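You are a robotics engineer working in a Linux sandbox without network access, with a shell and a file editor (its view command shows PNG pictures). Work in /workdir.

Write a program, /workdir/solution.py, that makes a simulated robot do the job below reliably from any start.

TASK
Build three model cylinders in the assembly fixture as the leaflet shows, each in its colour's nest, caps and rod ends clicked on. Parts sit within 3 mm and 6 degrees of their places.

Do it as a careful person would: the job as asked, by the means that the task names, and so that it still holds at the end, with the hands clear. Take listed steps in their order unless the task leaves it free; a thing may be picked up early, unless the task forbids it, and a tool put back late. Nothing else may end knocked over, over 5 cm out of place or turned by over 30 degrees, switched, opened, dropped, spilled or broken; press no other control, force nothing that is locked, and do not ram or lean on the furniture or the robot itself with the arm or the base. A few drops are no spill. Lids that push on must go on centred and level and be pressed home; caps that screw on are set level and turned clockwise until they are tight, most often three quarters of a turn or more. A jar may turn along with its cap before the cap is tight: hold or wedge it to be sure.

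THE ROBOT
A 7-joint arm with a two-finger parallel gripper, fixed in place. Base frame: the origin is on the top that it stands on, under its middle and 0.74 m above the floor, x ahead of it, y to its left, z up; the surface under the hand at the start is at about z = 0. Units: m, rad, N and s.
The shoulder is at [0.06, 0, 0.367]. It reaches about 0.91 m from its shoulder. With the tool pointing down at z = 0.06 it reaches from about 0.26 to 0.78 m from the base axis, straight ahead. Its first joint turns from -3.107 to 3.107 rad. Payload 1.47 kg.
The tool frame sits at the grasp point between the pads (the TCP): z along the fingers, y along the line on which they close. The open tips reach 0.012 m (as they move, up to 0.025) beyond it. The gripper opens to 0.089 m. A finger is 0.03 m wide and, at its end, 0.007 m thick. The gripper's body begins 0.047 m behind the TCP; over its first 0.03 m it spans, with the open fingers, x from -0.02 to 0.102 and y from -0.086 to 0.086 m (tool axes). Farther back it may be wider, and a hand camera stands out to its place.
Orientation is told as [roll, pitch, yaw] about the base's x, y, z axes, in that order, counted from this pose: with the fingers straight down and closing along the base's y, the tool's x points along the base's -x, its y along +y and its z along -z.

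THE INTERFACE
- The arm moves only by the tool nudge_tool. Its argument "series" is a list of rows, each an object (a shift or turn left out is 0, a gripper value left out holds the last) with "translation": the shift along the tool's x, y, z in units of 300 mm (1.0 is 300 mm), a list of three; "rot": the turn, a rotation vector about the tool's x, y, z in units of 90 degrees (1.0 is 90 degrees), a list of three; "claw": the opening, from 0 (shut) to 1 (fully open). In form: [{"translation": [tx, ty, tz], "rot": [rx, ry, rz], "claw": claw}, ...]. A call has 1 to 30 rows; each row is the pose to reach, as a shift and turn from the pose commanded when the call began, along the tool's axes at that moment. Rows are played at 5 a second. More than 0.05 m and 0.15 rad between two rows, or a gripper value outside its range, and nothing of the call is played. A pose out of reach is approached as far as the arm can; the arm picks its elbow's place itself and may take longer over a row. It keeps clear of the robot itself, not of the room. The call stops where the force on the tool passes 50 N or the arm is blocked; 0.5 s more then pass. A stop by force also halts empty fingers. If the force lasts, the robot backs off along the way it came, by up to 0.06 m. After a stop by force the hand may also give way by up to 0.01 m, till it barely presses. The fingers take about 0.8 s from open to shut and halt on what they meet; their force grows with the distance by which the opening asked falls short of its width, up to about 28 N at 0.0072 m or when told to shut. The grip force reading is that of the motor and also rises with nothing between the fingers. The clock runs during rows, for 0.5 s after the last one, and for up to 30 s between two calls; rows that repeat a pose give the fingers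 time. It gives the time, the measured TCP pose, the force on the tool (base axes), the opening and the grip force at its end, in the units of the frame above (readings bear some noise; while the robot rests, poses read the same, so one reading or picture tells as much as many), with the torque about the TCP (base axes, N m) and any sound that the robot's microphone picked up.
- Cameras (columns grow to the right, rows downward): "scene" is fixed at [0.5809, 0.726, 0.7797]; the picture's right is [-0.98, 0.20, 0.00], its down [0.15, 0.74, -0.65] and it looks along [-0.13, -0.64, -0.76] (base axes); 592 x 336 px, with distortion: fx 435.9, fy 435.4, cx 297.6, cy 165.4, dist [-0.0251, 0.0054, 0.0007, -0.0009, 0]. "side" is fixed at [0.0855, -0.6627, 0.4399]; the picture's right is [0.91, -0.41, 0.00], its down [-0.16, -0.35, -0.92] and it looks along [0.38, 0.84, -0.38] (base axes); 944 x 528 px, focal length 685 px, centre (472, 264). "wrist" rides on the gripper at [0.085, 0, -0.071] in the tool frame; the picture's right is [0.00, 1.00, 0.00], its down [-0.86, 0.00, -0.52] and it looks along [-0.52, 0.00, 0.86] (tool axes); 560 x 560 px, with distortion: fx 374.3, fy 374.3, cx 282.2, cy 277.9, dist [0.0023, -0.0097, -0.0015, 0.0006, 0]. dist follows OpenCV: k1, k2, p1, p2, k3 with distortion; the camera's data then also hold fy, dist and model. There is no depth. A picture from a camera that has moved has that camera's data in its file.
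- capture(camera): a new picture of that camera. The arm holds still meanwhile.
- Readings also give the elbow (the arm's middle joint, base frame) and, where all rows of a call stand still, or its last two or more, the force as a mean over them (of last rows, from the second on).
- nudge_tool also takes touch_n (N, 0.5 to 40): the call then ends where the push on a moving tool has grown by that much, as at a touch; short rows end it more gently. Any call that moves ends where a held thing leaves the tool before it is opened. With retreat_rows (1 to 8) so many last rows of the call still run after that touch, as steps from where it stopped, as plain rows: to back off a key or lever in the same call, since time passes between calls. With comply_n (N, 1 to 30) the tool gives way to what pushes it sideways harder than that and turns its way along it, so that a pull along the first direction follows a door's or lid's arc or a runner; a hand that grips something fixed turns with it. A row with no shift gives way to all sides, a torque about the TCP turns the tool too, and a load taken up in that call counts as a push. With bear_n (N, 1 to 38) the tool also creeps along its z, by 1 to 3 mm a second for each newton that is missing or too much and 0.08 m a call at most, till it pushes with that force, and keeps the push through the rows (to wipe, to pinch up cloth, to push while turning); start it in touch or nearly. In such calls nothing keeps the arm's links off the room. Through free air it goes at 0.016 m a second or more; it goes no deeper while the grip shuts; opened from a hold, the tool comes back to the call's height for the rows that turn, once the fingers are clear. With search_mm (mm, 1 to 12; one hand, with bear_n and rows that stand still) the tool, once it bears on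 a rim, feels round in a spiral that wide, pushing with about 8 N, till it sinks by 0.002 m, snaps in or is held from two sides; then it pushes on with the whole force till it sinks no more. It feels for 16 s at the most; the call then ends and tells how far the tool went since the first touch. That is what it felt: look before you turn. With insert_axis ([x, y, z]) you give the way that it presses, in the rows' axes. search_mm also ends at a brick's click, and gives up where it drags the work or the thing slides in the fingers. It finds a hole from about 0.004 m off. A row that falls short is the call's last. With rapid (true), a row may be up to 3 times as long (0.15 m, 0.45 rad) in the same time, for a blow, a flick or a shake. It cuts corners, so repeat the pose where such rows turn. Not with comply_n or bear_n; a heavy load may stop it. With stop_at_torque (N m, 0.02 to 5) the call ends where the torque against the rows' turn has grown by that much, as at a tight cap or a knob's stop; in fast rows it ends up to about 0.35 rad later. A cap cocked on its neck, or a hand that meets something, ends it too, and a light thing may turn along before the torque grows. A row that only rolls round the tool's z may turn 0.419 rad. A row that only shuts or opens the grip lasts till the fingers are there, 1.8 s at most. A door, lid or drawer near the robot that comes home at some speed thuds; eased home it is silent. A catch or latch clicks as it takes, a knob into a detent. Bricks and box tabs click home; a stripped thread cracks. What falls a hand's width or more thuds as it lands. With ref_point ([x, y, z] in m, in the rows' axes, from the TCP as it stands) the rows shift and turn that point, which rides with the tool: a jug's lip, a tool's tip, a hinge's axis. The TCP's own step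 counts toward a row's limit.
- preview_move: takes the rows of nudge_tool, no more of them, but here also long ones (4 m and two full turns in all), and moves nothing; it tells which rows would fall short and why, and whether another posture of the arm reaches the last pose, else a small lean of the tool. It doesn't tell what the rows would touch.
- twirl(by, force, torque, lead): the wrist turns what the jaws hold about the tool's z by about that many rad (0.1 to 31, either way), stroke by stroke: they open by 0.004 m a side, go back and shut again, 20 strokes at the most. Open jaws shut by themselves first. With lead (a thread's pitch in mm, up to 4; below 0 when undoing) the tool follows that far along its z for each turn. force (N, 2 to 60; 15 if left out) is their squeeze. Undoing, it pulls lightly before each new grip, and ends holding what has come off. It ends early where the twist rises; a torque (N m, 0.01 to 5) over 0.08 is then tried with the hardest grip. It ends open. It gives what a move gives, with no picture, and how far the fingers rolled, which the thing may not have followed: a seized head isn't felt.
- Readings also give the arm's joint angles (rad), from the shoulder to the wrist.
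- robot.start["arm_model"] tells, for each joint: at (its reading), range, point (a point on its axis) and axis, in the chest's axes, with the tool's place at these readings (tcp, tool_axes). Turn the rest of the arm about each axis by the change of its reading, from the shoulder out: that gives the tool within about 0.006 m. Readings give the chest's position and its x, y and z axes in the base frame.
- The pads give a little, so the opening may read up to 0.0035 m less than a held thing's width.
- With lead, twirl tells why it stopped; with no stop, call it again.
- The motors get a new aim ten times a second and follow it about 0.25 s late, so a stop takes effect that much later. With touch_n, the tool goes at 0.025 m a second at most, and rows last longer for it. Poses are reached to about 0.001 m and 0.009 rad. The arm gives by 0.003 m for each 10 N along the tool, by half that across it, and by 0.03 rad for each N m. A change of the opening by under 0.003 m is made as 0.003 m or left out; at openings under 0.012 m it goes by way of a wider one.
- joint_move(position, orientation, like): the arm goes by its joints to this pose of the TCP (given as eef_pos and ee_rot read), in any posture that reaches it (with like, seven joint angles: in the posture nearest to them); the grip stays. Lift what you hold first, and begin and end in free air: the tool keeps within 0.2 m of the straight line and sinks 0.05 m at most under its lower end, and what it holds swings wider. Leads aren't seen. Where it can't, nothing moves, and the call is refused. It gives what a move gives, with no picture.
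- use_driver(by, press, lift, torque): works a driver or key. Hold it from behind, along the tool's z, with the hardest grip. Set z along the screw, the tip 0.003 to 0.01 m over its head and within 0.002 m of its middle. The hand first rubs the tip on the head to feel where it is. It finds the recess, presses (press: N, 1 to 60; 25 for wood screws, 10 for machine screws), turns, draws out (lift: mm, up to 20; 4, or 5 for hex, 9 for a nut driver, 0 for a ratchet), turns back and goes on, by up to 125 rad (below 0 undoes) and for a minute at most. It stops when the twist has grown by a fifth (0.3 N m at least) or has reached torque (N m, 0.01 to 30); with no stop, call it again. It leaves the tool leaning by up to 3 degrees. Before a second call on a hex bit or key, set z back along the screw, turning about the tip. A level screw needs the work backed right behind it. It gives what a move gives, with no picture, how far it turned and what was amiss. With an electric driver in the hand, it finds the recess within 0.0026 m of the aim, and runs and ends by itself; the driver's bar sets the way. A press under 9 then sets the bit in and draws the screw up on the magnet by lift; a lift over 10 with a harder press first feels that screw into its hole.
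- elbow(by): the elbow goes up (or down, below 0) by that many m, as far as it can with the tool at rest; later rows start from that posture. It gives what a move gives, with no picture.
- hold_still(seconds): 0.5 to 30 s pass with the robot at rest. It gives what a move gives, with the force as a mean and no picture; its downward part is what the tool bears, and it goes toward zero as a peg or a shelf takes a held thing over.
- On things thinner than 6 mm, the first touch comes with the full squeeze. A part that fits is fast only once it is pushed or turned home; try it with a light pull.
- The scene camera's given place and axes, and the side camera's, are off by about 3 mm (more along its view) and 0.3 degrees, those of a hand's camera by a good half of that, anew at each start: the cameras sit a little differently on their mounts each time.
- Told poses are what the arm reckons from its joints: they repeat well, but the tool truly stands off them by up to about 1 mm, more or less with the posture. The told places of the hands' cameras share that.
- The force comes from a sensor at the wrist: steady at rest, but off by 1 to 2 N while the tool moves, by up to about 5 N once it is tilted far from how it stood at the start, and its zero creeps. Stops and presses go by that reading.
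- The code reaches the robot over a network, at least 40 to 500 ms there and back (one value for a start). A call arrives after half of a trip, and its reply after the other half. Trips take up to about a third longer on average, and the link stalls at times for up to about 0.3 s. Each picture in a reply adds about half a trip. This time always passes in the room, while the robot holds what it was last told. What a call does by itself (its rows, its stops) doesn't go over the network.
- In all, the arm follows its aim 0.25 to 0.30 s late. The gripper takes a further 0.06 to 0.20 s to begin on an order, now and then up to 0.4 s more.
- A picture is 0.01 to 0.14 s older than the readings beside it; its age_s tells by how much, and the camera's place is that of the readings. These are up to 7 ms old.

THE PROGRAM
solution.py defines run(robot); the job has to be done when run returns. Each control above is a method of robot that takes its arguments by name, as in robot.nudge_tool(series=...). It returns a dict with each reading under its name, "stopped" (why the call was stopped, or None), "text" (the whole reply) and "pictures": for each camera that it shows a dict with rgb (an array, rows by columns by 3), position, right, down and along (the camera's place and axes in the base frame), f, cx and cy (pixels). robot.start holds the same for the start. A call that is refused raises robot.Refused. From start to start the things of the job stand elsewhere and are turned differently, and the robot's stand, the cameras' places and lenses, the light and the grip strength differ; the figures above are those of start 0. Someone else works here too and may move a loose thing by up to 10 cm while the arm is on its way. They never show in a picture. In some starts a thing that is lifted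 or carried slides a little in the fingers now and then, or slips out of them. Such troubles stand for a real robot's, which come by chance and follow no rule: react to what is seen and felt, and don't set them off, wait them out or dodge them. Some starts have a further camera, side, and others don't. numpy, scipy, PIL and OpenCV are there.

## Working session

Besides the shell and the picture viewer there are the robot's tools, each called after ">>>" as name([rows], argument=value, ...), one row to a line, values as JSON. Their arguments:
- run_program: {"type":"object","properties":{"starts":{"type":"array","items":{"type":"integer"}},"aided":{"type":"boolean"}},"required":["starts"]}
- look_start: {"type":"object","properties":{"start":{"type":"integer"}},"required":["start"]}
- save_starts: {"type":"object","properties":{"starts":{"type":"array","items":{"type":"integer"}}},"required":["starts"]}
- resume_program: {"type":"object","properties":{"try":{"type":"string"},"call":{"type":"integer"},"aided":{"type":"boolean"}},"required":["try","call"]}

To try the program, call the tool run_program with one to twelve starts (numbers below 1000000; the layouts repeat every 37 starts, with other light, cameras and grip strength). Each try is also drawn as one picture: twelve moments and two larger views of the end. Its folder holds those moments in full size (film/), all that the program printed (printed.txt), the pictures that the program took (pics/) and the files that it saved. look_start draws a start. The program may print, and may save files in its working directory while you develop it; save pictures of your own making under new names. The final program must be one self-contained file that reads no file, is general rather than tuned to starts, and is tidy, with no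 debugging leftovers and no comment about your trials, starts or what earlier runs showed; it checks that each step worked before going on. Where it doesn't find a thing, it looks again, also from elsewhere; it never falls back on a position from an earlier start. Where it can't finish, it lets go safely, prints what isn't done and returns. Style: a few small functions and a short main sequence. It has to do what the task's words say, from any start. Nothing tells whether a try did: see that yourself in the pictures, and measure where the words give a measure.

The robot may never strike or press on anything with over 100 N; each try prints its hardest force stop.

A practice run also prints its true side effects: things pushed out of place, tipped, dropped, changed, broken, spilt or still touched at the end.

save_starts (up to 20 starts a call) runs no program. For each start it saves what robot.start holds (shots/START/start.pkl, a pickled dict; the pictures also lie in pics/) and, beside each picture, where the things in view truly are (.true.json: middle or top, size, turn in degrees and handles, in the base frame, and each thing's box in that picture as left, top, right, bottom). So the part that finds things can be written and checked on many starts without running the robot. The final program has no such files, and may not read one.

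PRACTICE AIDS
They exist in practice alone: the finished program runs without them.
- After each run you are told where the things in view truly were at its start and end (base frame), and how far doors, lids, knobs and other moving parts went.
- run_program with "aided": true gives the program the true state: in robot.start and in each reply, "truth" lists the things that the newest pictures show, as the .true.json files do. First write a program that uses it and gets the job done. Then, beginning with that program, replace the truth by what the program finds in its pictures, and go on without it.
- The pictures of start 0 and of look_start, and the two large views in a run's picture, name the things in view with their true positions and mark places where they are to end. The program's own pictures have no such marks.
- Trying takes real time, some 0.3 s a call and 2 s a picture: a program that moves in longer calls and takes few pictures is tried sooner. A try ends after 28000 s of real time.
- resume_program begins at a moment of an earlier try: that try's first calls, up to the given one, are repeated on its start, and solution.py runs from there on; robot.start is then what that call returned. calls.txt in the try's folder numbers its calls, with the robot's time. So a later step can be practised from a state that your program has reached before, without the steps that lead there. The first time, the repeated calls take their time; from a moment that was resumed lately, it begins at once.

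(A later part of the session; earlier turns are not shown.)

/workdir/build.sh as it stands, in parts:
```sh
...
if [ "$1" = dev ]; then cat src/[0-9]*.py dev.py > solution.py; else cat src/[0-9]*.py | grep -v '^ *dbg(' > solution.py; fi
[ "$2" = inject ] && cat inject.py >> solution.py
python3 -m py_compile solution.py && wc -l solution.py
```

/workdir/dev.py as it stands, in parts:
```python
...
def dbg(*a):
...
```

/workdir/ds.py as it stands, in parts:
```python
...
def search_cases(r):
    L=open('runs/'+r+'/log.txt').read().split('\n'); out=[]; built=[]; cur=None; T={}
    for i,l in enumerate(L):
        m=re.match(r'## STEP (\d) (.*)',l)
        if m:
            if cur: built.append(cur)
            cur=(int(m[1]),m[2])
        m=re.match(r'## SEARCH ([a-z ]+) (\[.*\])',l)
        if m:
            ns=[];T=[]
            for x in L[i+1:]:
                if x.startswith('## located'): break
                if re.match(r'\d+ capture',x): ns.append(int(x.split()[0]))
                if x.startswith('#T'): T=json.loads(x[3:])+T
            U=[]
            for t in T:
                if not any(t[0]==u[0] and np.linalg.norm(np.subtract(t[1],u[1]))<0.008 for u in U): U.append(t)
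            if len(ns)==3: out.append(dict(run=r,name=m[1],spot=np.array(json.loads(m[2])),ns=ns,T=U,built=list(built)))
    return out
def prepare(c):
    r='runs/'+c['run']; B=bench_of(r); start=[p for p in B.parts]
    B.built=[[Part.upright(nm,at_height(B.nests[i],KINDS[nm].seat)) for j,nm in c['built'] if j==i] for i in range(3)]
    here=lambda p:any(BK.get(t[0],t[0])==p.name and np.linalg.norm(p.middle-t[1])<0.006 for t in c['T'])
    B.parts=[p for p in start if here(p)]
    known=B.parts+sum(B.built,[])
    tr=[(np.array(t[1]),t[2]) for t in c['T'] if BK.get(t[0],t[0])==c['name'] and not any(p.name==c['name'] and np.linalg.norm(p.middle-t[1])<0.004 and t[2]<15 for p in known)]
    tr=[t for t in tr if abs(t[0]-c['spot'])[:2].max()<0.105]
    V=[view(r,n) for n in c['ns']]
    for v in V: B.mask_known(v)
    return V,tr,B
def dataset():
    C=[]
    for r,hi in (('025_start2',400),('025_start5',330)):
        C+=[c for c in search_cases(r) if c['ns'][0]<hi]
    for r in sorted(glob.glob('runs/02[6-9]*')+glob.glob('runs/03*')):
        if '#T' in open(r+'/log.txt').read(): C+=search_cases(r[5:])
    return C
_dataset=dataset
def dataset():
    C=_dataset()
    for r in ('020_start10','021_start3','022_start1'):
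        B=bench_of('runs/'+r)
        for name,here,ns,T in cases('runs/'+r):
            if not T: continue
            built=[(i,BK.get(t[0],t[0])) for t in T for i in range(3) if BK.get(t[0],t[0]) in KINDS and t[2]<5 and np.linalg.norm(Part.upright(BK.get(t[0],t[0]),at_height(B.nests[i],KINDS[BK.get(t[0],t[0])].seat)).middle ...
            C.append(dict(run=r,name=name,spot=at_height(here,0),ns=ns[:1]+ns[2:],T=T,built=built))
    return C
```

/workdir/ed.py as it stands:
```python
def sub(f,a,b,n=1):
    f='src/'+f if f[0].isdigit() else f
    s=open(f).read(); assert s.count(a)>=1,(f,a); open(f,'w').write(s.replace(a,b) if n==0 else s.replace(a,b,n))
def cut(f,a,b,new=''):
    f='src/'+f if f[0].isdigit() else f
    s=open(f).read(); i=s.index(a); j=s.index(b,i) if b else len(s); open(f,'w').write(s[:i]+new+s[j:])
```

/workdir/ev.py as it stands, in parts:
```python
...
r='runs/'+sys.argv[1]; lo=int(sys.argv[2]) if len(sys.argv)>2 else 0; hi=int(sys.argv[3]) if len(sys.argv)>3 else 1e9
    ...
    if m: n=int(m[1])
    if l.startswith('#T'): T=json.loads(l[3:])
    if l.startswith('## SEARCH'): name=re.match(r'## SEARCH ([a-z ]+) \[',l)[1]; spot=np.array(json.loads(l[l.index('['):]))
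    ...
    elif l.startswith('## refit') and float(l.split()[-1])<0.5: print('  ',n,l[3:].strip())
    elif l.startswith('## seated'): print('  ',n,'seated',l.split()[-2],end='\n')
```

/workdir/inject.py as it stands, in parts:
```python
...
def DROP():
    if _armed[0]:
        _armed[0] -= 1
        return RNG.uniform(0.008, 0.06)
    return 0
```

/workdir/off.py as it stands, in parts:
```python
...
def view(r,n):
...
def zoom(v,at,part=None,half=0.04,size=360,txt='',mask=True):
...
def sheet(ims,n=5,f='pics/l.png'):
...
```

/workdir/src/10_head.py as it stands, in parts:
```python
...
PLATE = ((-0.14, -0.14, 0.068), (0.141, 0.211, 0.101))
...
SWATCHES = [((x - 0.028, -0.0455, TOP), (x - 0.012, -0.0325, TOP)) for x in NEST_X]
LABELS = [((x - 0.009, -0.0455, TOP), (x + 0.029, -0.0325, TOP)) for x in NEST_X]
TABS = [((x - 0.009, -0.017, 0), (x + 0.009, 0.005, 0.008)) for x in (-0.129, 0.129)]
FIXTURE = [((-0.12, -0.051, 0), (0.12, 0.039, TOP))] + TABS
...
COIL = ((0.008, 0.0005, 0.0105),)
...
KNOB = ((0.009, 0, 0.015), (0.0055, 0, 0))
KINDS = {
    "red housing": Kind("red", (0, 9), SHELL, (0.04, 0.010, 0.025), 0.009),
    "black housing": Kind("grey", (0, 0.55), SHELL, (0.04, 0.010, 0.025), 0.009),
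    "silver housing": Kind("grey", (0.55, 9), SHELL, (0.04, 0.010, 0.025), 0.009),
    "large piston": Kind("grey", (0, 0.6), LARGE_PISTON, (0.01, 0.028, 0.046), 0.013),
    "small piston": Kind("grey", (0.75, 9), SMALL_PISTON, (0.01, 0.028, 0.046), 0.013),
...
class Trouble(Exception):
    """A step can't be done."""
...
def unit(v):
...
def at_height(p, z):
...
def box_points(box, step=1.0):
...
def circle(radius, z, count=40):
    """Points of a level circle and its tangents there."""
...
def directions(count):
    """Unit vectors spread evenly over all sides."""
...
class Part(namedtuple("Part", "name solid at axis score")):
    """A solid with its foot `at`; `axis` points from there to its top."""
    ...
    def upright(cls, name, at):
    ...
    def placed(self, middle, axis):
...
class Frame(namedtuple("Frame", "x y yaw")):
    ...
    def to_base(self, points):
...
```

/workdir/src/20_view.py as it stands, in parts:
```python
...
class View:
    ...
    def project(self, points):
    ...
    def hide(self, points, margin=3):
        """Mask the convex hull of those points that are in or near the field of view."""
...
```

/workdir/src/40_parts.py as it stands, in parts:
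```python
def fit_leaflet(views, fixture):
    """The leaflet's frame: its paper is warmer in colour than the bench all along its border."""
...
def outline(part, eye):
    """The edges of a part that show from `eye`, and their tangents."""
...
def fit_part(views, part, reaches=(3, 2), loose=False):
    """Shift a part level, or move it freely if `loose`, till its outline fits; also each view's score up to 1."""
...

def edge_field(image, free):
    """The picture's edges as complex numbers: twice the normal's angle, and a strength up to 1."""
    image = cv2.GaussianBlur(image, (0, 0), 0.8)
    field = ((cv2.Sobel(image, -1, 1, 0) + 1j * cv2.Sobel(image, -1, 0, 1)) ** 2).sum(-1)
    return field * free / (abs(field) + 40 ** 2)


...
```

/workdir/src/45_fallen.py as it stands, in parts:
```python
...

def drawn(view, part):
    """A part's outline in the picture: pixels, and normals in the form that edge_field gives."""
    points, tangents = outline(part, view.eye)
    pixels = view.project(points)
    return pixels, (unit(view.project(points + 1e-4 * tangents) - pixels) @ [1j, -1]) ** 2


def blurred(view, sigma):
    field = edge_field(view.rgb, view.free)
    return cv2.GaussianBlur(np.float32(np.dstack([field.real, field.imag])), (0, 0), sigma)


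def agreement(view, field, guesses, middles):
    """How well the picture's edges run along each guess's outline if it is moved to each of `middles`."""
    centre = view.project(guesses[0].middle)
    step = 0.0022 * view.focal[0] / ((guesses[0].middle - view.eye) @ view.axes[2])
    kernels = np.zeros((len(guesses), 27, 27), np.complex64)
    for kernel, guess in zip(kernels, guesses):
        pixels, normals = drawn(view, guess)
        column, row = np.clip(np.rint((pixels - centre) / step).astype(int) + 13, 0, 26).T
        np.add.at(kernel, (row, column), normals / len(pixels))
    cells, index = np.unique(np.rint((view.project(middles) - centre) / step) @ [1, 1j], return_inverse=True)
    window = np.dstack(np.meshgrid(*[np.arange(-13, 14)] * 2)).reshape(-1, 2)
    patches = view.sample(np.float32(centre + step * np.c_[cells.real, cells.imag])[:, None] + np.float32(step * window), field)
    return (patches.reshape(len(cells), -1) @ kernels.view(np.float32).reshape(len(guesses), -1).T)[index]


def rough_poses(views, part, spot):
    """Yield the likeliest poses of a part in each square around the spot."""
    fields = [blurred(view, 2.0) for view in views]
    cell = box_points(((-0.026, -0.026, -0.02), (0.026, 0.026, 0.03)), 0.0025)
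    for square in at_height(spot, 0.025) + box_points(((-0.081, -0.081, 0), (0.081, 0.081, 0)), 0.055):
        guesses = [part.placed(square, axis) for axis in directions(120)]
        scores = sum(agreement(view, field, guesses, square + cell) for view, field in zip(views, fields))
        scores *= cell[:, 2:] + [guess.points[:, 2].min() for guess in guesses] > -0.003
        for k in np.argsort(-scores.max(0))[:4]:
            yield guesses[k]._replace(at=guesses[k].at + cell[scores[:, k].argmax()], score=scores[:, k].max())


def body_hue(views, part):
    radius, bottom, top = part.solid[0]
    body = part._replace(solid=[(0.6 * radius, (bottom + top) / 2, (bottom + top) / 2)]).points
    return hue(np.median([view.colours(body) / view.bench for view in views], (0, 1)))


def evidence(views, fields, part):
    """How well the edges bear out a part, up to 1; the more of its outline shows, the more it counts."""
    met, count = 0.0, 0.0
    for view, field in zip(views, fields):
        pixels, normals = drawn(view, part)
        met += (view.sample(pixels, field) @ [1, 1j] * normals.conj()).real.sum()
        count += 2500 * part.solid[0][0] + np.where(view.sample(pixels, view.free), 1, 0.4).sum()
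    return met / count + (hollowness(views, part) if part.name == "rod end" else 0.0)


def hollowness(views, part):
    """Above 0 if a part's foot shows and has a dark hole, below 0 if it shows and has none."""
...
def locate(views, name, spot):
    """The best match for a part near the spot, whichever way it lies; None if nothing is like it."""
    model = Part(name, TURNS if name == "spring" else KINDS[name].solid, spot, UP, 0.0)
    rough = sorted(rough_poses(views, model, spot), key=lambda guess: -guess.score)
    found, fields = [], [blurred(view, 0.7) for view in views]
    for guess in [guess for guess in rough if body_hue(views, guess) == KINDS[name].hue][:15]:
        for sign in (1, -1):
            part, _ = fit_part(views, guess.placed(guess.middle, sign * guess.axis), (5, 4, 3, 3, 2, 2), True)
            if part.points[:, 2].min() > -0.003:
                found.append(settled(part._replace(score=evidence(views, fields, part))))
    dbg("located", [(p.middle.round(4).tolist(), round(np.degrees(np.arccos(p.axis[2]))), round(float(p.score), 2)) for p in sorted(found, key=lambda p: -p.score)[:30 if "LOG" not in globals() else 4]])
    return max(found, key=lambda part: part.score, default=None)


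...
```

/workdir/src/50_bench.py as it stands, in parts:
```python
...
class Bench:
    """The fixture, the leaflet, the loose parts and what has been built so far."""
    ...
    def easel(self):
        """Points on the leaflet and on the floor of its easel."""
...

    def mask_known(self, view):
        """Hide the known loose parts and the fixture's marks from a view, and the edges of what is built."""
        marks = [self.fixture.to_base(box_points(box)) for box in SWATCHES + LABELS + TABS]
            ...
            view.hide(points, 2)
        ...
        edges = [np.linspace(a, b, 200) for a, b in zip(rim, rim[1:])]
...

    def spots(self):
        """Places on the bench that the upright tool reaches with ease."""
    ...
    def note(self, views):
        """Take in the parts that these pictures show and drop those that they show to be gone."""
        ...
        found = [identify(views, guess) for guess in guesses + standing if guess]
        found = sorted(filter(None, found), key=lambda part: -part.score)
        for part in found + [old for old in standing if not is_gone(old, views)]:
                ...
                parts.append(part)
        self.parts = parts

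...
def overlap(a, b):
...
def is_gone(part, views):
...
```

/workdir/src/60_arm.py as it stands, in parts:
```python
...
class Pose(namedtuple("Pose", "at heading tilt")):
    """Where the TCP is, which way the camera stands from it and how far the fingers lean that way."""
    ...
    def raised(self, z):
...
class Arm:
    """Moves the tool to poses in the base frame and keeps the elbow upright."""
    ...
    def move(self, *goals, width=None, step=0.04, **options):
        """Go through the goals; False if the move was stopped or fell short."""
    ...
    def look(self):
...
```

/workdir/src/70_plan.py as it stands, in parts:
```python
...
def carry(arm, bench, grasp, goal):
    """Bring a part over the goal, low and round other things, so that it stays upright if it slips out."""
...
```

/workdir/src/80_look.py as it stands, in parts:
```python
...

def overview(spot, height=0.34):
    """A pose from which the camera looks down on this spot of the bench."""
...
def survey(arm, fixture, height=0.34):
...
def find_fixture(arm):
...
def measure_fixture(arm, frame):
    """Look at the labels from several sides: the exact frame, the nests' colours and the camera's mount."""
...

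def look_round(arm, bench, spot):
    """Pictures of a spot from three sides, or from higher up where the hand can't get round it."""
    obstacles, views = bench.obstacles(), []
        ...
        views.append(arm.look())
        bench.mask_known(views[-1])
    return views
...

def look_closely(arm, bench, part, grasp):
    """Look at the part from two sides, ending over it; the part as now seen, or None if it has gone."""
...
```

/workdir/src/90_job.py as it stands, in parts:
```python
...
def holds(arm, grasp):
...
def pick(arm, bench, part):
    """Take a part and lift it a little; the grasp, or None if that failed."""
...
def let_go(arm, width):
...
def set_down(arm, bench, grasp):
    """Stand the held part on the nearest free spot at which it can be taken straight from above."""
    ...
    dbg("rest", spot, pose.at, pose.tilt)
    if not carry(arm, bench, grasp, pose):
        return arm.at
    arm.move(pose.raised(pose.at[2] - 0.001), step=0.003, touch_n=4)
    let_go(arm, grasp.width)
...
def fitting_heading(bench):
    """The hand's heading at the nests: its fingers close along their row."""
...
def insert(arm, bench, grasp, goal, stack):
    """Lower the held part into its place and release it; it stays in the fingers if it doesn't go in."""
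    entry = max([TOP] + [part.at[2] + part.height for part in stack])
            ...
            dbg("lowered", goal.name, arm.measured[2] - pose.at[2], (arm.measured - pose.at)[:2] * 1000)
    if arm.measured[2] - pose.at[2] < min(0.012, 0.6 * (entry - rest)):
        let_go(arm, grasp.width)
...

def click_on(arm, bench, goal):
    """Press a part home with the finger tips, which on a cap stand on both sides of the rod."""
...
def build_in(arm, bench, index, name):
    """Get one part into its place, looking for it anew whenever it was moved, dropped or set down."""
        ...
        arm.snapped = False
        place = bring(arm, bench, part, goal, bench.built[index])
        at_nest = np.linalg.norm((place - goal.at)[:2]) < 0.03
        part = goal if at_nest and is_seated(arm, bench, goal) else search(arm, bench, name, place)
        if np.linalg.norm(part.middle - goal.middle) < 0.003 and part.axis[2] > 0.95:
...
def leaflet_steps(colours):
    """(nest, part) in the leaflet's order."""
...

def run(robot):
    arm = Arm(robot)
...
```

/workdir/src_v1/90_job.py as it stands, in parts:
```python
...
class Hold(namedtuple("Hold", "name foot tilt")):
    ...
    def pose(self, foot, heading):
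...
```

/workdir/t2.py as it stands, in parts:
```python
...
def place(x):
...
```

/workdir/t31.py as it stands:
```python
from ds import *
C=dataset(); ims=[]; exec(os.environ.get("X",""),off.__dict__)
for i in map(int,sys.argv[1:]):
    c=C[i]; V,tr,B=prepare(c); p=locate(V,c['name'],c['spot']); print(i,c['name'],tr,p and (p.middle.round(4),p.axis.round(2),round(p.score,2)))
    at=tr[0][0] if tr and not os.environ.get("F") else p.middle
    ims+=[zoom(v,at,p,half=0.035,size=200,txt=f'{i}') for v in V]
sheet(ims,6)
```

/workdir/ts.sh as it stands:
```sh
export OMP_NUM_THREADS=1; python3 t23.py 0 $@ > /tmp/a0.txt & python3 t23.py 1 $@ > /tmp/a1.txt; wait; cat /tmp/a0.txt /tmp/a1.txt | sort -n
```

View /workdir/pics/l.png

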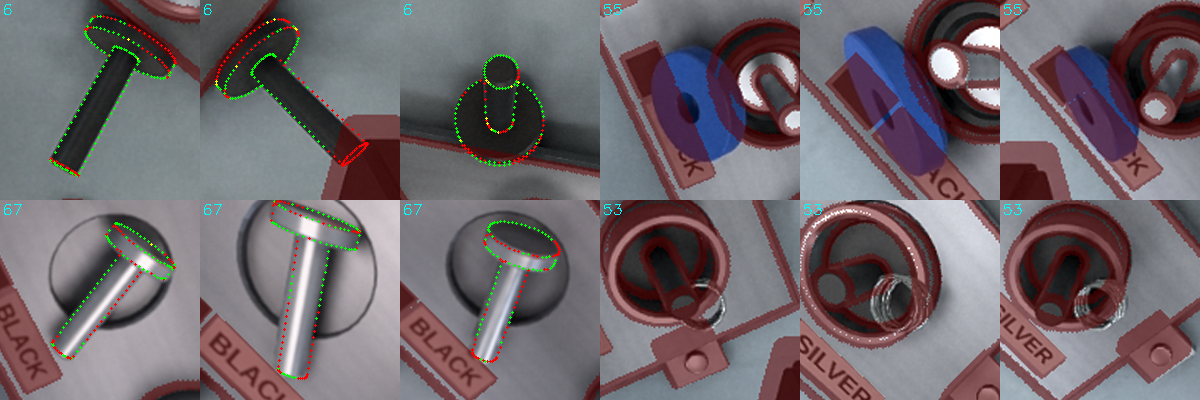

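```bash
cd /workdir; export OMP_NUM_THREADS=1; python3 - <<'E'
from ed import *
f='45_fallen.py'
cut(f,'def rough_poses','def body_hue','''def rough_poses(views, part, spot):
    """Yield the likeliest distinct poses of a part in each square around the spot."""
    fields, axes = [blurred(view, 2.0) for view in views], directions(max(120, int(6500 * part.height)))
    cell = box_points(((-0.026, -0.026, -0.02), (0.026, 0.026, 0.03)), 0.0025)
    for square in at_height(spot, 0.025) + box_points(((-0.081, -0.081, 0), (0.081, 0.081, 0)), 0.055):
        guesses = [part.placed(square, axis) for axis in axes]
        scores = sum(agreement(view, field, guesses, square + cell) for view, field in zip(views, fields))
        scores *= cell[:, 2:] + [guess.points[:, 2].min() for guess in guesses] > -0.003
        for _ in range(5):
            i, k = np.unravel_index(scores.argmax(), scores.shape)
            yield guesses[k]._replace(at=guesses[k].at + cell[i], score=scores[i, k])
            scores[np.ix_(np.linalg.norm(cell - cell[i], axis=1) < 0.012, abs(axes @ axes[k]) > 0.94)] = 0


''')
sub(f,'[:15]:','[:20]:')
f='50_bench.py'
cut(f,'    def mask_known','    def spots','''    def mask_known(self, view, marks):
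        """Hide the known loose parts and the edges of what is built from a view; the fixture's too if `marks`."""
        hidden = [self.easel(), box_points(PLATE, 0.02)] + [part.points for part in self.parts if part.score > 0.4]
        edges = [outline(part, view.eye)[0] for part in itertools.chain(*self.built)]
        if marks:
            rim = self.fixture.to_base(box_points(FIXTURE[0])[[1, 3, 7, 5, 1]])
            edges += [np.linspace(a, b, 200) for a, b in zip(rim, rim[1:])]
            hidden += [self.fixture.to_base(box_points(box)) for box in SWATCHES + LABELS + TABS]
        for points in hidden:
            view.hide(points, 2)
        for pixel in itertools.chain(*map(view.project, edges)):
            cv2.circle(view.free, np.rint(pixel).astype(int), 3, 0, -1)

''')
cut(f,'        found = sorted(filter(None, found)','        self.parts = parts','''        ranked = [(part.score, part) for part in found if part]
        ranked += [(old.score - 0.2, old) for old in standing if not is_gone(old, views)]
        for _, part in sorted(ranked, key=lambda entry: -entry[0]):
            if not any(overlap(part, other) for other in parts):
                parts.append(part)
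''')
f='80_look.py'
sub(f,'def look_round(arm, bench, spot):','def look_round(arm, bench, name, spot):')
sub(f,'''"""Pictures of a spot from three sides, or from higher up where the hand can't get round it."""''','''"""Look for a part from three sides of a spot, or from higher up where the hand can't get round it."""''')
cut(f,'        bench.mask_known(views[-1])','def look_closely','''        bench.mask_known(views[-1], KINDS[name].hue == "grey")
    dbg("SEARCH", name, spot)
    return locate(views, name, spot)


def sightings(arm, bench, name, place):
    """Yield what is most like a lost part: around its last place, standing anywhere, lying anywhere."""
    yield look_round(arm, bench, name, place)
    known = [part for part in bench.parts if part.name == name]
    bench.note(survey(arm, bench.fixture, 0.29))
    new = [part for part in bench.parts if part.name == name and not any(overlap(part, old) for old in known)]
    yield max(new, key=lambda part: part.score, default=None)
    grid = bench.fixture.to_base(box_points(((-0.32, -0.17, 0), (0.32, 0.15, 0)), 0.17))
    for spot in sorted(grid, key=lambda spot: np.linalg.norm(spot - place)):
        yield look_round(arm, bench, name, spot)


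def search(arm, bench, name, place):
    """Find a part that was last at `place`, however it lies now."""
    bench.parts = [p for p in bench.parts if p.name != name or np.linalg.norm((p.middle - place)[:2]) > 0.02]
    found = []
    for part in filter(None, sightings(arm, bench, name, at_height(place, 0.0))):
        found.append(part)
        dbg("sighting", part.middle, part.axis, part.score)
        if max(part.score for part in found) > SURE - 0.01 * len(found):
            break
    part = max(found, key=lambda part: part.score, default=None)
    if not part or part.score < 0.2:
        raise Trouble(f"no {name} is to be found")
    bench.parts = [other for other in bench.parts if not overlap(part, other)] + [part]
    return part


''')
sub(f,'def overview','SURE = 0.34\n\n\ndef overview')
sub('ds.py','B.mask_known(v)',"B.mask_known(v,KINDS[c['name']].hue=='grey')")
f='90_job.py'
sub(f,'''"""Lower the held part into its place and release it; it stays in the fingers if it doesn't go in."""''','''"""Lower the held part into its place and release it there; False if it was lost or didn't go in."""''')
sub(f,'''    if not carry(arm, bench, grasp, pose):
        return
    for force''','''    if not carry(arm, bench, grasp, pose):
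        return False
    for force''')
cut(f,'    if arm.measured[2] - pose.at[2] < min(','def click_on','''    went_in = holds(arm, grasp) and arm.measured[2] - pose.at[2] < min(0.012, 0.6 * (entry - rest))
    if went_in:
        let_go(arm, grasp.width)
    return went_in


def bring(arm, bench, part, goal, stack):
    """Put a part in if it can be taken upright, else stand it where it can. Whether it went in, and its place."""
    grasp = pick(arm, bench, part)
    if not grasp:
        return False, part.middle
    if part.stands and not grasp.pose.tilt and insert(arm, bench, grasp, goal, stack):
        return True, goal.at
    return False, set_down(arm, bench, grasp) if holds(arm, grasp) else arm.at


def is_seated(arm, bench, goal, felt):
    """Whether the nest shows the part in its place; less has to show if it was `felt` going in.
    A piston counts by its rod, which has to be upright from two sides."""
    rod, fits = "piston" in goal.name, []
    shape = goal._replace(solid=[(goal.solid[1][0], 0.024, goal.height)]) if rod else goal
    enough = (0.42 if rod else 0.56) * (0.83 if felt else 1.0)
    for turn in (0.0, 0.9):
        arm.move(arm.pose.raised(0.11), Pose(at_height(goal.at, 0.11), fitting_heading(bench) + turn, 0.0), width=0.05)
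        seen, (fit,) = fit_part([arm.look()], shape, (4, 3, 2))
        dbg("seated", goal.name, (seen.at - goal.at) * 1000, felt, fit, arm.snapped)
        fits.append(fit * (np.linalg.norm(seen.at - goal.at) < 0.003))
        if (sum(fits) / 2 if rod else max(fits)) > enough and len(fits) > rod:
            return True
    return False


''')
sub(f,'place = bring(','felt, place = bring(')
sub(f,'is_seated(arm, bench, goal) else','is_seated(arm, bench, goal, felt) else')
cut(f,'def run(robot)',None,'''def get_bearings(arm):
    """Find the fixture, the leaflet and the parts; the bench and the nests' colours."""
    fixture, colours = measure_fixture(arm, find_fixture(arm))
    bench, views = Bench(fixture), survey(arm, fixture)
    bench.leaflet = fit_leaflet(views, fixture)
    bench.note(views)
    return bench, colours


def stand_clear(arm):
    """Lower what may still be in the fingers till it rests, let it go and raise the hand."""
    if arm.width > 0.003 and arm.reply["grasp_force"] > 10:
        arm.move(arm.pose.raised(0.02), step=0.004, touch_n=4)
        let_go(arm, arm.width)
    arm.move(arm.pose.raised(max(arm.at[2], 0.22)))


def run(robot):
    arm, to_do = Arm(robot), None
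    try:
        bench, colours = get_bearings(arm)
        to_do = leaflet_steps(colours)
        while to_do:
            build_in(arm, bench, *to_do[0])
            to_do.pop(0)
        print("All three cylinders are built.")
    except (Trouble, robot.Refused) as trouble:
        left = ", ".join(f"{name} in the {colours[nest]} nest" for nest, name in to_do) if to_do else "everything"
        print(f"Stopped: {trouble}. Not done: {left}.")
    stand_clear(arm)
''')
E
bash ts.sh | python3 cs.py
```

```text
housing 0:.52 1:.69 2:.50 3:.54 27:.66 28:.69 29:.57 30:.56 31:.59 32:.60 63:.61 64:.58 | FP 65:0.39 63:0.39 32:0.36 64:0.31 2:0.27
large piston 4:.51 5:.53 6:.39 7:.56 33:.41 34:.28 62:.52 66:.56 68:.00! | FP 62:0.38 66:0.37 4:0.26 68:0.24 60:0.24
spring 8:.46 9:.60 10:.49 11:.37 12:.36 13:.33 51:.47 52:.61 53:.27! | FP 53:0.45 17:0.34 20:0.31 51:0.29 52:0.28
small piston 40:.35 41:.35 42:.00! 61:.42 67:.00! | FP 67:0.34 50:0.25 61:0.21 41:0.21 37:0.21
cap 54:.60 55:.55 56:.64 | FP 55:0.35 54:0.22 56:0.00
rod end 57:.83 58:.45~.49! 59:.55 | FP 58:0.63 59:0.42 57:0.00
```

```bash
cd /workdir; export OMP_NUM_THREADS=1; F=1 python3 t31.py 17 20; cp pics/l.png pics/l1.png; cat > t33.py <<'E'
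from ds import *
C=dataset(); c=C[58]; V,tr,B=prepare(c)
V0=[view('runs/'+c['run'],n) for n in c['ns']]
for v in V: v.hide(Part.upright('rod end',[0.504,0.229,0]).points,4)
p=locate(V,'rod end',c['spot']); q=fit_part(V,p.placed(p.middle,-p.axis),(5,4,3,3,2,2),True)[0]
F=[blurred(v,0.7) for v in V]
for x in (p,q): print(x.middle,x.axis,evidence(V,F,x),hollowness(V,x),[round(unit(x.at-v.eye)@x.axis,2) for v in V])
sheet([zoom(v,p.middle,x,half=0.018,size=200,mask=False) for x in (p,q) for v in V],6)
cv2.imwrite('pics/l.png',np.vstack([cv2.imread('pics/l1.png'),cv2.imread('pics/l.png')]))
E
python3 t33.py
```

```text
17 spring [] (array([0.5326, 0.251 , 0.0238]), array([-0.01, -0.69,  0.73]), np.float64(0.34))
20 spring [] (array([0.2472, 0.1087, 0.0073]), array([-0.24,  0.73,  0.64]), np.float64(0.31))
[0.5176911  0.09182627 0.02224629] [0.01504766 0.01070276 0.99982949] 0.4889641754383686 0.0 [np.float64(-0.91), np.float64(-0.99), np.float64(-0.96)]
[0.5169651  0.09101328 0.02022189] [-0.0738155  -0.0451581  -0.99624897] 0.23581719975989102 -0.1 [np.float64(0.92), np.float64(0.98), np.float64(0.97)]
```

View /workdir/pics/l.png

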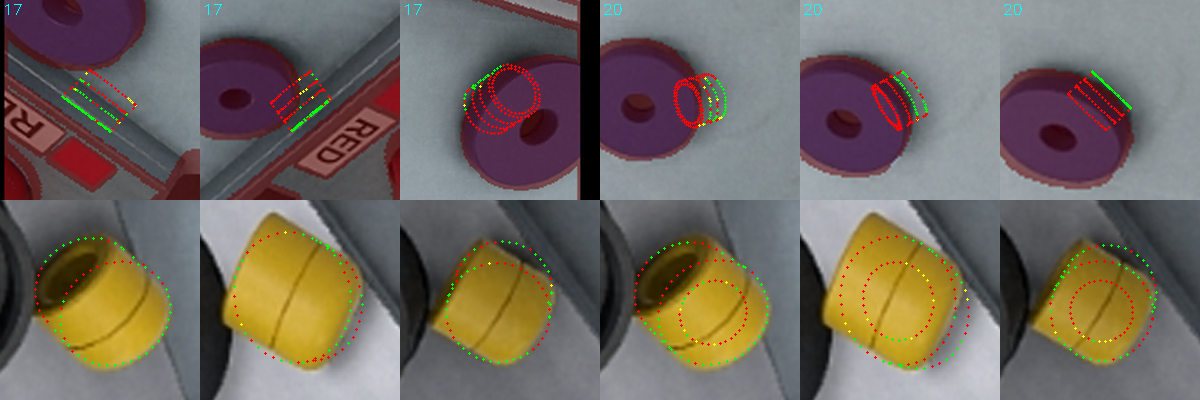

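```bash
cd /workdir; export OMP_NUM_THREADS=1; cp src/45_fallen.py /tmp/45_a.py; python3 - <<'E'
from ed import *
f='45_fallen.py'
cut(f,'def drawn','def agreement','''def drawn(view, part):
    """A part's outline in the picture: well-spaced pixels, and normals in the form that edge_field gives."""
    points, tangents = outline(part, view.eye)
    pixels = view.project(points)
    normals = (unit(view.project(points + 1e-4 * tangents) - pixels) @ [1j, -1]) ** 2
    _, apart = np.unique(np.rint(pixels / 2.5) @ [1, 1j], return_index=True)
    return pixels[apart], normals[apart]


def blurred(view, sigma):
    """The picture's sharp edges, thinned to their middle and then spread by `sigma`."""
    fine, coarse = (structure(view.rgb, blur) for blur in (0.8, 2.0))
    crest = np.maximum(np.sqrt(abs(fine)) - np.sqrt(abs(coarse)), 0) ** 2
    field = np.exp(1j * np.angle(fine)) * view.free * crest / (crest + CREST ** 2)
    return cv2.GaussianBlur(np.float32(np.dstack([field.real, field.imag])), (0, 0), sigma)


CREST = 15
''')
sub(f,'TURNS if name == "spring" else KINDS[name].solid','FINE.get(name, KINDS[name].solid)')
cut('40_parts.py','def edge_field','    return field * free','''def structure(image, blur):
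    """The picture's gradients as squared complex numbers, so that their sign doesn't count."""
    image = cv2.GaussianBlur(image, (0, 0), blur)
    return ((cv2.Sobel(image, -1, 1, 0) + 1j * cv2.Sobel(image, -1, 0, 1)) ** 2).sum(-1)


def edge_field(image, free):
    """The picture's edges as complex numbers: twice the normal's angle, and a strength up to 1."""
    field = structure(image, 0.8)
''')
cut('10_head.py','TURNS = ','LID = ')
sub('10_head.py','KINDS = {','''FINE = {"spring": COIL + tuple((r, z, z) for r, z in ((0.0068, 0.0005), (0.0068, 0.0105), (0.008, 0.004), (0.008, 0.007))),
        "rod end": ((0.009, 0, 0.0147), (0.0073, 0.0147, 0.0167), (0.0055, 0, 0), (0.009, 0.0095, 0.0095))}
KINDS = {''')
E
bash ts.sh | python3 cs.py
```

```text
housing 0:.40 1:.58 2:.42 3:.49 27:.56 28:.59 29:.45 30:.45 31:.46~.45 32:.54 63:.50 64:.44~.43 | FP 65:0.31 64:0.27 28:0.22 3:0.22 1:0.22
large piston 4:.40 5:.44 6:.34 7:.45 33:.32 34:.00! 62:.46 66:.48 68:.31 | FP 66:0.35 62:0.34 4:0.24 68:0.21 33:0.17
spring 8:.42 9:.49 10:.44 11:.34 12:.34 13:.32 51:.44 52:.52 53:.22! | FP 53:0.39 51:0.27 12:0.18 17:0.17 14:0.16
small piston 40:.29 41:.30 42:.00! 61:.37 67:.37 | FP 67:0.30 61:0.18 41:0.17 40:0.15 36:0.14
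cap 54:.51 55:.45 56:.54 | FP 55:0.22 56:0.00 54:0.00
rod end 57:.67 58:.42! 59:.39 | FP 57:0.53 58:0.49 59:0.17
```

```bash
cd /workdir; export OMP_NUM_THREADS=1; X="CREST=8" bash ts.sh | tee /tmp/c8.txt | python3 cs.py; grep housing /tmp/c8.txt | cut -c1-90; F=1 X="CREST=8" python3 t31.py 58 59 57 2
```

```text
housing 0:.44 1:.62 2:.46 3:.53 27:.60 28:.64 29:.51 30:.50 31:.50 32:.58 63:.55 64:.48~.46 | FP 65:0.33 64:0.28 3:0.24 30:0.23 2:0.22
large piston 4:.43 5:.46 6:.37 7:.48 33:.34 34:.00! 62:.49 66:.52 68:.34 | FP 62:0.37 66:0.35 68:0.22 60:0.20 33:0.18
spring 8:.44 9:.51 10:.46 11:.35 12:.36 13:.34 51:.45 52:.54 53:.23! | FP 53:0.40 51:0.29 17:0.22 11:0.18 20:0.17
small piston 40:.32 41:.32 42:.00! 61:.42 67:.41 | FP 67:0.32 61:0.21 50:0.18 41:0.18 40:0.16
cap 54:.55 55:.48 56:.60 | FP 55:0.18 56:0.00 54:0.00
rod end 57:.72 58:.46! 59:.45 | FP 57:0.56 58:0.53 59:0.19
 0 252 41 red housing    [(20, 90)] OK 0.44 near 0.22 FP 0.00 e1.6/92 
 1 252 70 red housing    [(13, 0)] OK 0.62 near 0.56 FP 0.00 e0.8/0 
 2 252 97 black housing  [(13, 0)] OK 0.46 near 0.41 FP 0.22 e0.7/0 
 3 252 124 silver housing [(13, 0)] OK 0.53 near 0.48 FP 0.24 e0.7/0 
27 255 45 red housing    [(29, 0)] OK 0.60 near 0.54 FP 0.00 e1.3/1 
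28 255 63 red housing    [(13, 0)] OK 0.64 near 0.57 FP 0.00 e0.5/0 
29 255 92 black housing  [(13, 0)] OK 0.51 near 0.47 FP 0.17 e0.7/0 
30 255 111 black housing  [(29, 0)] OK 0.50 near 0.46 FP 0.23 e1.7/1 
31 255 128 black housing  [(13, 0)] OK 0.50 near 0.48 FP 0.19 e1.0/0 
32 255 154 silver housing [(13, 0)] OK 0.58 near 0.52 FP 0.15 e0.9/0 
63 221 11 red housing    [(21, 35)] OK 0.55 near 0.46 FP 0.00 e1.2/37 
64 221 39 black housing  [(20, 28)] OK 0.48 near 0.46 FP 0.28 e0.9/28 
65 221 56 silver housing [] OK 0.00 near 0.00 FP 0.33  
58 rod end [(array([0.519, 0.092, 0.025]), 92)] (array([0.5037, 0.2293, 0.0074]), array([-0.01, -0.05, -1.  ]), np.float64(0.53))
59 rod end [(array([0.435, 0.096, 0.025]), 0), (array([0.519, 0.092, 0.025]), 92)] (array([0.4338, 0.0961, 0.0243]), array([-0.08,  0.06,  1.  ]), np.float64(0.45))
57 rod end [(array([0.505, 0.229, 0.009]), 180)] (array([0.5035, 0.2293, 0.0071]), array([ 0.02, -0.02, -1.  ]), np.float64(0.72))
2 black housing [(array([0.45 , 0.115, 0.013]), 0)] (array([0.4496, 0.1147, 0.0125]), array([0., 0., 1.]), np.float64(0.46))
```

View /workdir/pics/l.png

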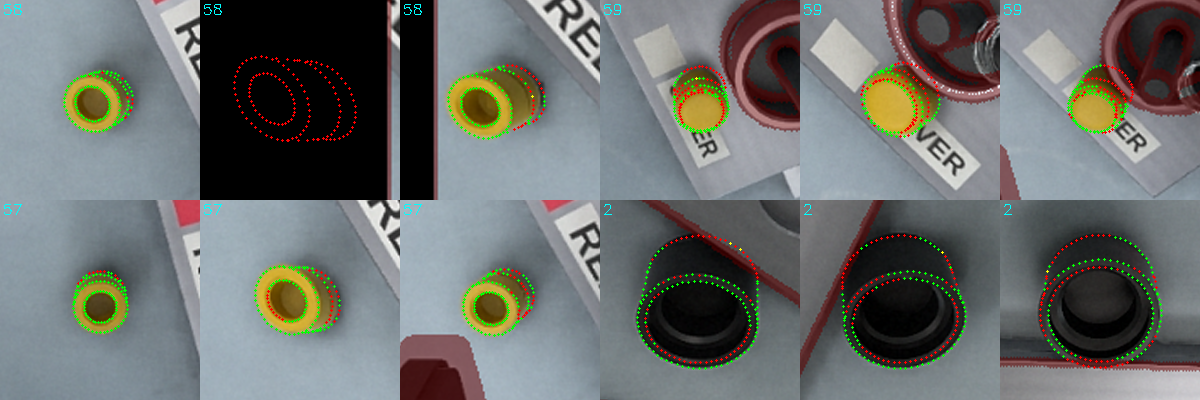

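```bash
cd /workdir; export OMP_NUM_THREADS=1; python3 - <<'E'
from ed import *
f='45_fallen.py'
sub(f,'CREST = 15\n','')
sub(f,'crest + CREST ** 2','crest + 8 ** 2')
sub(f,'return met / count + (','return met / count + 0.02 * part.axis[2] * (part.name != "spring") + (')
f='80_look.py'
sub(f,'SURE = 0.34\n\n\n','')
sub(f,'> SURE - 0.01 * len(found)','> 0.3 - 0.007 * len(found)')
sub(f,'part.score < 0.2:','part.score < 0.17:')
sub('inject.py','RNG.uniform(0.008, 0.06)','RNG.uniform(0.005, 0.1)')
cut('ds.py',"        m=re.match(r'## SEARCH","            U=[]","""        m=re.match(r'## SEARCH ([a-z ]+) (\\[.*\\])',l)
        if m:
            ns=[];T=[]
            for x in L[i+1:] if r<'026' else L[:i][::-1]:
                if x.startswith('## located') and r<'026' or len(ns)==3 and r>'026': break
                if re.match(r'\\d+ capture',x): ns.append(int(x.split()[0]))
                if x.startswith('#T'): T=json.loads(x[3:])+T
            ns.sort()
""")
sub('ds.py',"    for r in sorted(glob.glob('runs/02[6-9]*')+glob.glob('runs/03*')):\n        if '#T' in open(r+'/log.txt').read(): C+=search_cases(r[5:])\n","")
sub('ds.py',"built=built))\n    return C","built=built))\n    for r in sorted(glob.glob('runs/02[6-9]*')+glob.glob('runs/0[3-9]*')):\n        if os.path.exists(r+'/log.txt') and '#T' in open(r+'/log.txt').read(): C+=search_cases(r[5:])\n    return C")
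sub('ev.py',"    elif l.startswith('## seated'): print('  ',n,'seated',l.split()[-2],end='\\n')","    elif l.startswith('## seated') and (l.split()[-3]=='False' or float(l.split()[-2])<0.56): print('  ',n,'seated',*l.split()[-3:-1])\n    elif l.startswith('## INJECT'): print('  ',n,l[3:].strip())")
sub('ev.py',"T=json.loads(l[3:])","T=json.loads(l[3:])+(T if 'look_round' in last else []); T=T[:45]\n    if m and 'capture' in l: last=l")
E
./build.sh dev inject
```

```text
1280 solution.py
```

>>> run_program(starts=[2,11,13,9], aided=true)

```text
start 2: the program ran to its end; ended at 2234 s after 977 calls; force stops 0; side effects: none; picture: runs/027_start2/film.png
truly, at the start (base frame, m): red housing middle [0.422, 0.112, 0.013], turned -62.0 degrees; large piston middle [0.676, 0.336, 0.024], turned 13.0 degrees; short spring middle [0.832, 0.06, 0.006], turned -85.0 degrees; black housing middle [0.525, 0.087, 0.013], turned -155.0 degrees; small piston middle [0.608, 0.244, 0.024], turned -140.0 degrees; short spring middle [0.32, 0.307, 0.006], turned -162.0 degrees; silver housing middle [0.69, 0.093, 0.013], turned -62.0 degrees; large piston middle [0.544, 0.016, 0.024], turned -151.0 degrees; short spring middle [0.46, 0.032, 0.006], turned 29.0 degrees; blue cap middle [0.508, 0.257, 0.006], turned 83.0 degrees; rod end middle [0.309, 0.093, 0.009], turned 2.0 degrees; blue cap middle [0.238, 0.127, 0.006], turned -26.0 degrees; rod end middle [0.251, 0.317, 0.009], turned -127.0 degrees; blue cap middle [0.381, 0.278, 0.006], turned -66.0 degrees; rod end middle [0.168, 0.066, 0.009], turned -21.0 degrees; leaflet middle [0.45, -0.136, 0.133], turned 180.0 degrees
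truly, at the end (base frame, m): red housing middle [0.525, 0.176, 0.022], turned 178.0 degrees; large piston middle [0.676, 0.336, 0.024], turned 13.0 degrees; black housing middle [0.45, 0.177, 0.022], turned -82.0 degrees; small piston middle [0.411, 0.242, 0.009], turned -80.0 degrees; short spring middle [0.32, 0.307, 0.006], turned -162.0 degrees; silver housing middle [0.375, 0.178, 0.022], turned -91.0 degrees; large piston middle [0.525, 0.175, 0.037], turned 20.0 degrees; short spring middle [0.46, 0.032, 0.006], turned 29.0 degrees; blue cap middle [0.508, 0.257, 0.006], turned 83.0 degrees; rod end middle [0.309, 0.093, 0.009], turned 2.0 degrees; blue cap middle [0.238, 0.127, 0.006], turned -26.0 degrees; rod end middle [0.251, 0.317, 0.009], turned -127.0 degrees; blue cap middle [0.38, 0.279, 0.006], turned -68.0 degrees; rod end middle [0.168, 0.066, 0.009], turned -21.0 degrees; leaflet middle [0.45, -0.136, 0.133], turned 180.0 degrees; pressure gauge middle [-0.09, 0.168, 0.026], turned 180.0 degrees
Stopped: the small piston doesn't go in. Not done: small piston in the black nest, large piston in the silver nest, spring in the red nest, spring in the black nest, spring in the silver nest, cap in the red nest, cap in the black nest, cap in the silver nest, rod end in the red nest, rod end in the black nest, rod end in the silver nest.

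start 11: the program ran to its end; ended at 1283 s after 569 calls; force stops 0; side effects: none; picture: runs/027_start11/film.png
truly, at the start (base frame, m): red housing middle [0.725, -0.171, 0.013], turned 70.0 degrees; large piston middle [0.832, -0.237, 0.024], turned -72.0 degrees; short spring middle [0.301, -0.36, 0.006], turned -79.0 degrees; black housing middle [0.733, -0.373, 0.013], turned 78.0 degrees; small piston middle [0.612, -0.109, 0.024], turned 120.0 degrees; short spring middle [0.357, -0.115, 0.006], turned 78.0 degrees; silver housing middle [0.705, -0.269, 0.013], turned -150.0 degrees; large piston middle [0.595, -0.382, 0.024], turned 162.0 degrees; short spring middle [0.423, -0.278, 0.006], turned 144.0 degrees; blue cap middle [0.479, -0.353, 0.006], turned -5.0 degrees; rod end middle [0.58, -0.164, 0.009], turned 14.0 degrees; blue cap middle [0.285, -0.146, 0.006], turned 47.0 degrees; rod end middle [0.195, -0.187, 0.009], turned -16.0 degrees; blue cap middle [0.181, -0.268, 0.006], turned 102.0 degrees; rod end middle [0.236, -0.355, 0.009], turned -149.0 degrees
truly, at the end (base frame, m): red housing middle [0.525, -0.223, 0.022], turned 34.0 degrees; large piston middle [0.832, -0.237, 0.024], turned -72.0 degrees; short spring middle [0.301, -0.36, 0.006], turned -79.0 degrees; black housing middle [0.45, -0.223, 0.022], turned 32.0 degrees; small piston middle [0.509, -0.344, 0.009], turned 19.0 degrees; short spring middle [0.357, -0.115, 0.006], turned 78.0 degrees; silver housing middle [0.375, -0.222, 0.022], turned 63.0 degrees; large piston middle [0.525, -0.222, 0.037], turned 57.0 degrees; short spring middle [0.423, -0.278, 0.006], turned 144.0 degrees; blue cap middle [0.483, -0.36, 0.006], turned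 -6.0 degrees; rod end middle [0.58, -0.164, 0.009], turned 14.0 degrees; blue cap middle [0.285, -0.146, 0.006], turned 47.0 degrees; rod end middle [0.195, -0.187, 0.009], turned -16.0 degrees; blue cap middle [0.181, -0.268, 0.006], turned 102.0 degrees; rod end middle [0.236, -0.355, 0.009], turned -149.0 degrees; leaflet middle [0.45, -0.536, 0.133], turned -180.0 degrees
Stopped: the small piston doesn't go in. Not done: small piston in the black nest, large piston in the silver nest, spring in the red nest, spring in the black nest, spring in the silver nest, cap in the red nest, cap in the black nest, cap in the silver nest, rod end in the red nest, rod end in the black nest, rod end in the silver nest.

start 13: the program ran to its end; ended at 2298 s after 1080 calls; force stops 2, the hardest at 58 N; side effects: none; picture: runs/027_start13/film.png
truly, at the start (base frame, m): red housing middle [0.426, 0.212, 0.013], turned 94.0 degrees; large piston middle [0.721, 0.316, 0.024], turned -55.0 degrees; short spring middle [0.69, 0.175, 0.006], turned 115.0 degrees; black housing middle [0.689, 0.253, 0.013], turned -134.0 degrees; small piston middle [0.615, 0.182, 0.024], turned 27.0 degrees; short spring middle [0.293, 0.193, 0.006], turned 49.0 degrees; silver housing middle [0.67, 0.426, 0.013], turned -13.0 degrees; large piston middle [0.611, 0.339, 0.024], turned 80.0 degrees; short spring middle [0.437, 0.054, 0.006], turned 15.0 degrees; blue cap middle [0.378, 0.366, 0.006], turned -88.0 degrees; rod end middle [0.242, 0.075, 0.009], turned 81.0 degrees; blue cap middle [0.563, 0.105, 0.006], turned -59.0 degrees; rod end middle [0.314, 0.259, 0.009], turned -179.0 degrees; blue cap middle [0.462, 0.276, 0.006], turned 127.0 degrees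; rod end middle [0.362, -0.061, 0.009], turned -149.0 degrees
truly, at the end (base frame, m): red housing middle [0.528, 0.213, 0.022], turned -2.0 degrees; large piston middle [0.423, 0.108, 0.037], turned -11.0 degrees; short spring middle [0.528, 0.212, 0.025], turned 62.0 degrees; black housing middle [0.476, 0.16, 0.022], turned 80.0 degrees; small piston middle [0.475, 0.16, 0.037], turned -91.0 degrees; short spring middle [0.475, 0.16, 0.025], turned 158.0 degrees; silver housing middle [0.422, 0.107, 0.022], turned 79.0 degrees; large piston middle [0.529, 0.213, 0.037], turned -54.0 degrees; short spring middle [0.423, 0.106, 0.025], turned 67.0 degrees; blue cap middle [0.476, 0.16, 0.037], turned 159.0 degrees; rod end middle [0.475, 0.16, 0.061], turned -63.0 degrees; blue cap middle [0.422, 0.107, 0.037], turned 149.0 degrees; rod end middle [0.423, 0.108, 0.062], turned -90.0 degrees; blue cap middle [0.528, 0.213, 0.037], turned 81.0 degrees; rod end middle [0.529, 0.214, 0.062], turned 89.0 degrees; leaflet middle [0.684, -0.065, 0.133], turned -136.0 degrees
All three cylinders are built.

start 9: the program ran to its end; ended at 2654 s after 1241 calls; force stops 0; side effects: none; picture: runs/027_start9/film.png
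truly, at the start (base frame, m): red housing middle [0.568, -0.019, 0.013], turned -111.0 degrees; large piston middle [0.538, 0.362, 0.024], turned 34.0 degrees; short spring middle [0.623, 0.171, 0.006], turned 57.0 degrees; black housing middle [0.649, 0.371, 0.013], turned -57.0 degrees; small piston middle [0.669, 0.057, 0.024], turned 108.0 degrees; short spring middle [0.782, 0.141, 0.006], turned -141.0 degrees; silver housing middle [0.683, 0.249, 0.013], turned -111.0 degrees; large piston middle [0.761, 0.225, 0.024], turned -130.0 degrees; short spring middle [0.214, -0.204, 0.006], turned -93.0 degrees; blue cap middle [0.411, -0.122, 0.006], turned 101.0 degrees; rod end middle [0.479, -0.022, 0.009], turned 112.0 degrees; blue cap middle [0.255, -0.141, 0.006], turned 1.0 degrees; rod end middle [0.526, 0.016, 0.009], turned -124.0 degrees; blue cap middle [0.329, 0.068, 0.006], turned -29.0 degrees; rod end middle [0.39, -0.311, 0.009], turned -59.0 degrees; pressure gauge middle [0.1, -0.298, 0.026], turned -135.0 degrees
truly, at the end (base frame, m): red housing middle [0.528, 0.143, 0.022], turned 130.0 degrees; large piston middle [0.423, 0.037, 0.037], turned -110.0 degrees; short spring middle [0.528, 0.141, 0.025], turned -46.0 degrees; black housing middle [0.476, 0.089, 0.022], turned -165.0 degrees; small piston middle [0.476, 0.089, 0.037], turned -12.0 degrees; short spring middle [0.423, 0.038, 0.025], turned 63.0 degrees; silver housing middle [0.423, 0.037, 0.022], turned 101.0 degrees; large piston middle [0.529, 0.143, 0.037], turned 153.0 degrees; short spring middle [0.476, 0.088, 0.025], turned -148.0 degrees; blue cap middle [0.528, 0.143, 0.037], turned -1.0 degrees; rod end middle [0.423, 0.037, 0.062], turned -34.0 degrees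; blue cap middle [0.476, 0.089, 0.037], turned -68.0 degrees; rod end middle [0.476, 0.089, 0.062], turned 125.0 degrees; blue cap middle [0.423, 0.037, 0.037], turned 112.0 degrees; rod end middle [0.529, 0.142, 0.062], turned -1.0 degrees; leaflet middle [0.698, -0.122, 0.133], turned -135.0 degrees
All three cylinders are built.
```

```bash
cd /workdir; python3 ev.py 027_start11 | sed -n '/small piston/,$p' | head -50; python3 ev.py 027_start2 | sed -n '/small piston/,$p' | head -32; python3 el.py 027; grep -n "stopped" runs/027_start13/log.txt | grep -v "held thing\|touch" | cut -c1-330 | head
```

```text
027_start11 back -0.075 @33 look_from<survey | side -0.084 @79 travel<look_round | miny -0.182 @79 minx -0.018 elbows 0
027_start13 back -0.081 @893 look_from<survey | side 0.262 @1039 carry<set_down | miny -0.098 @943 minx -0.037 elbows 1
027_start2 back -0.082 @944 look_from<survey | side 0.080 @839 travel<look_round | miny -0.062 @675 minx -0.039 elbows 0
027_start9 back -0.081 @670 look_from<survey | side -0.177 @1047 carry<set_down | miny -0.137 @1047 minx -0.025 elbows 0
70:46 t84.5 nudge move<carry<set_down  p[0.5791, 0.2401, 0.0816] r[-0.004, -0.009, 2.353] F[1.2, 4.2, 20.3] w0.0 g15.9 q[0.379, 0.703, 0.058, 1.801, -0.047, 0.639, 1.248] e[0.2719, 0.0881, 0.557] ['stopped in row 5: the force on the tool passed its limit at 58 N (the readings are from after the stop); the c']
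71:47 t85.2 nudge move<travel<look_round  p[0.5601, 0.2241, 0.0802] r[0.04, -0.012, 2.337] F[0.0, -0.4, 0.7] w0.0367 g0.2 q[0.38, 0.665, 0.044, 1.862, -0.047, 0.656, 1.258] e[0.2652, 0.0849, 0.5651] ['stopped in row 1: the force on the tool passed its limit at 50 N (the readings are from after the stop); the c']Traceback (most recent call last):
  File "/workdir/ev.py", line 9, in <module>
    if l.startswith('#T'): T=json.loads(l[3:])+(T if 'look_round' in last else []); T=T[:45]
                                                                     ^^^^
NameError: name 'last' is not defined. Did you mean: 'list'?
Traceback (most recent call last):
  File "/workdir/ev.py", line 9, in <module>
    if l.startswith('#T'): T=json.loads(l[3:])+(T if 'look_round' in last else []); T=T[:45]
                                                                     ^^^^
NameError: name 'last' is not defined. Did you mean: 'list'?
```

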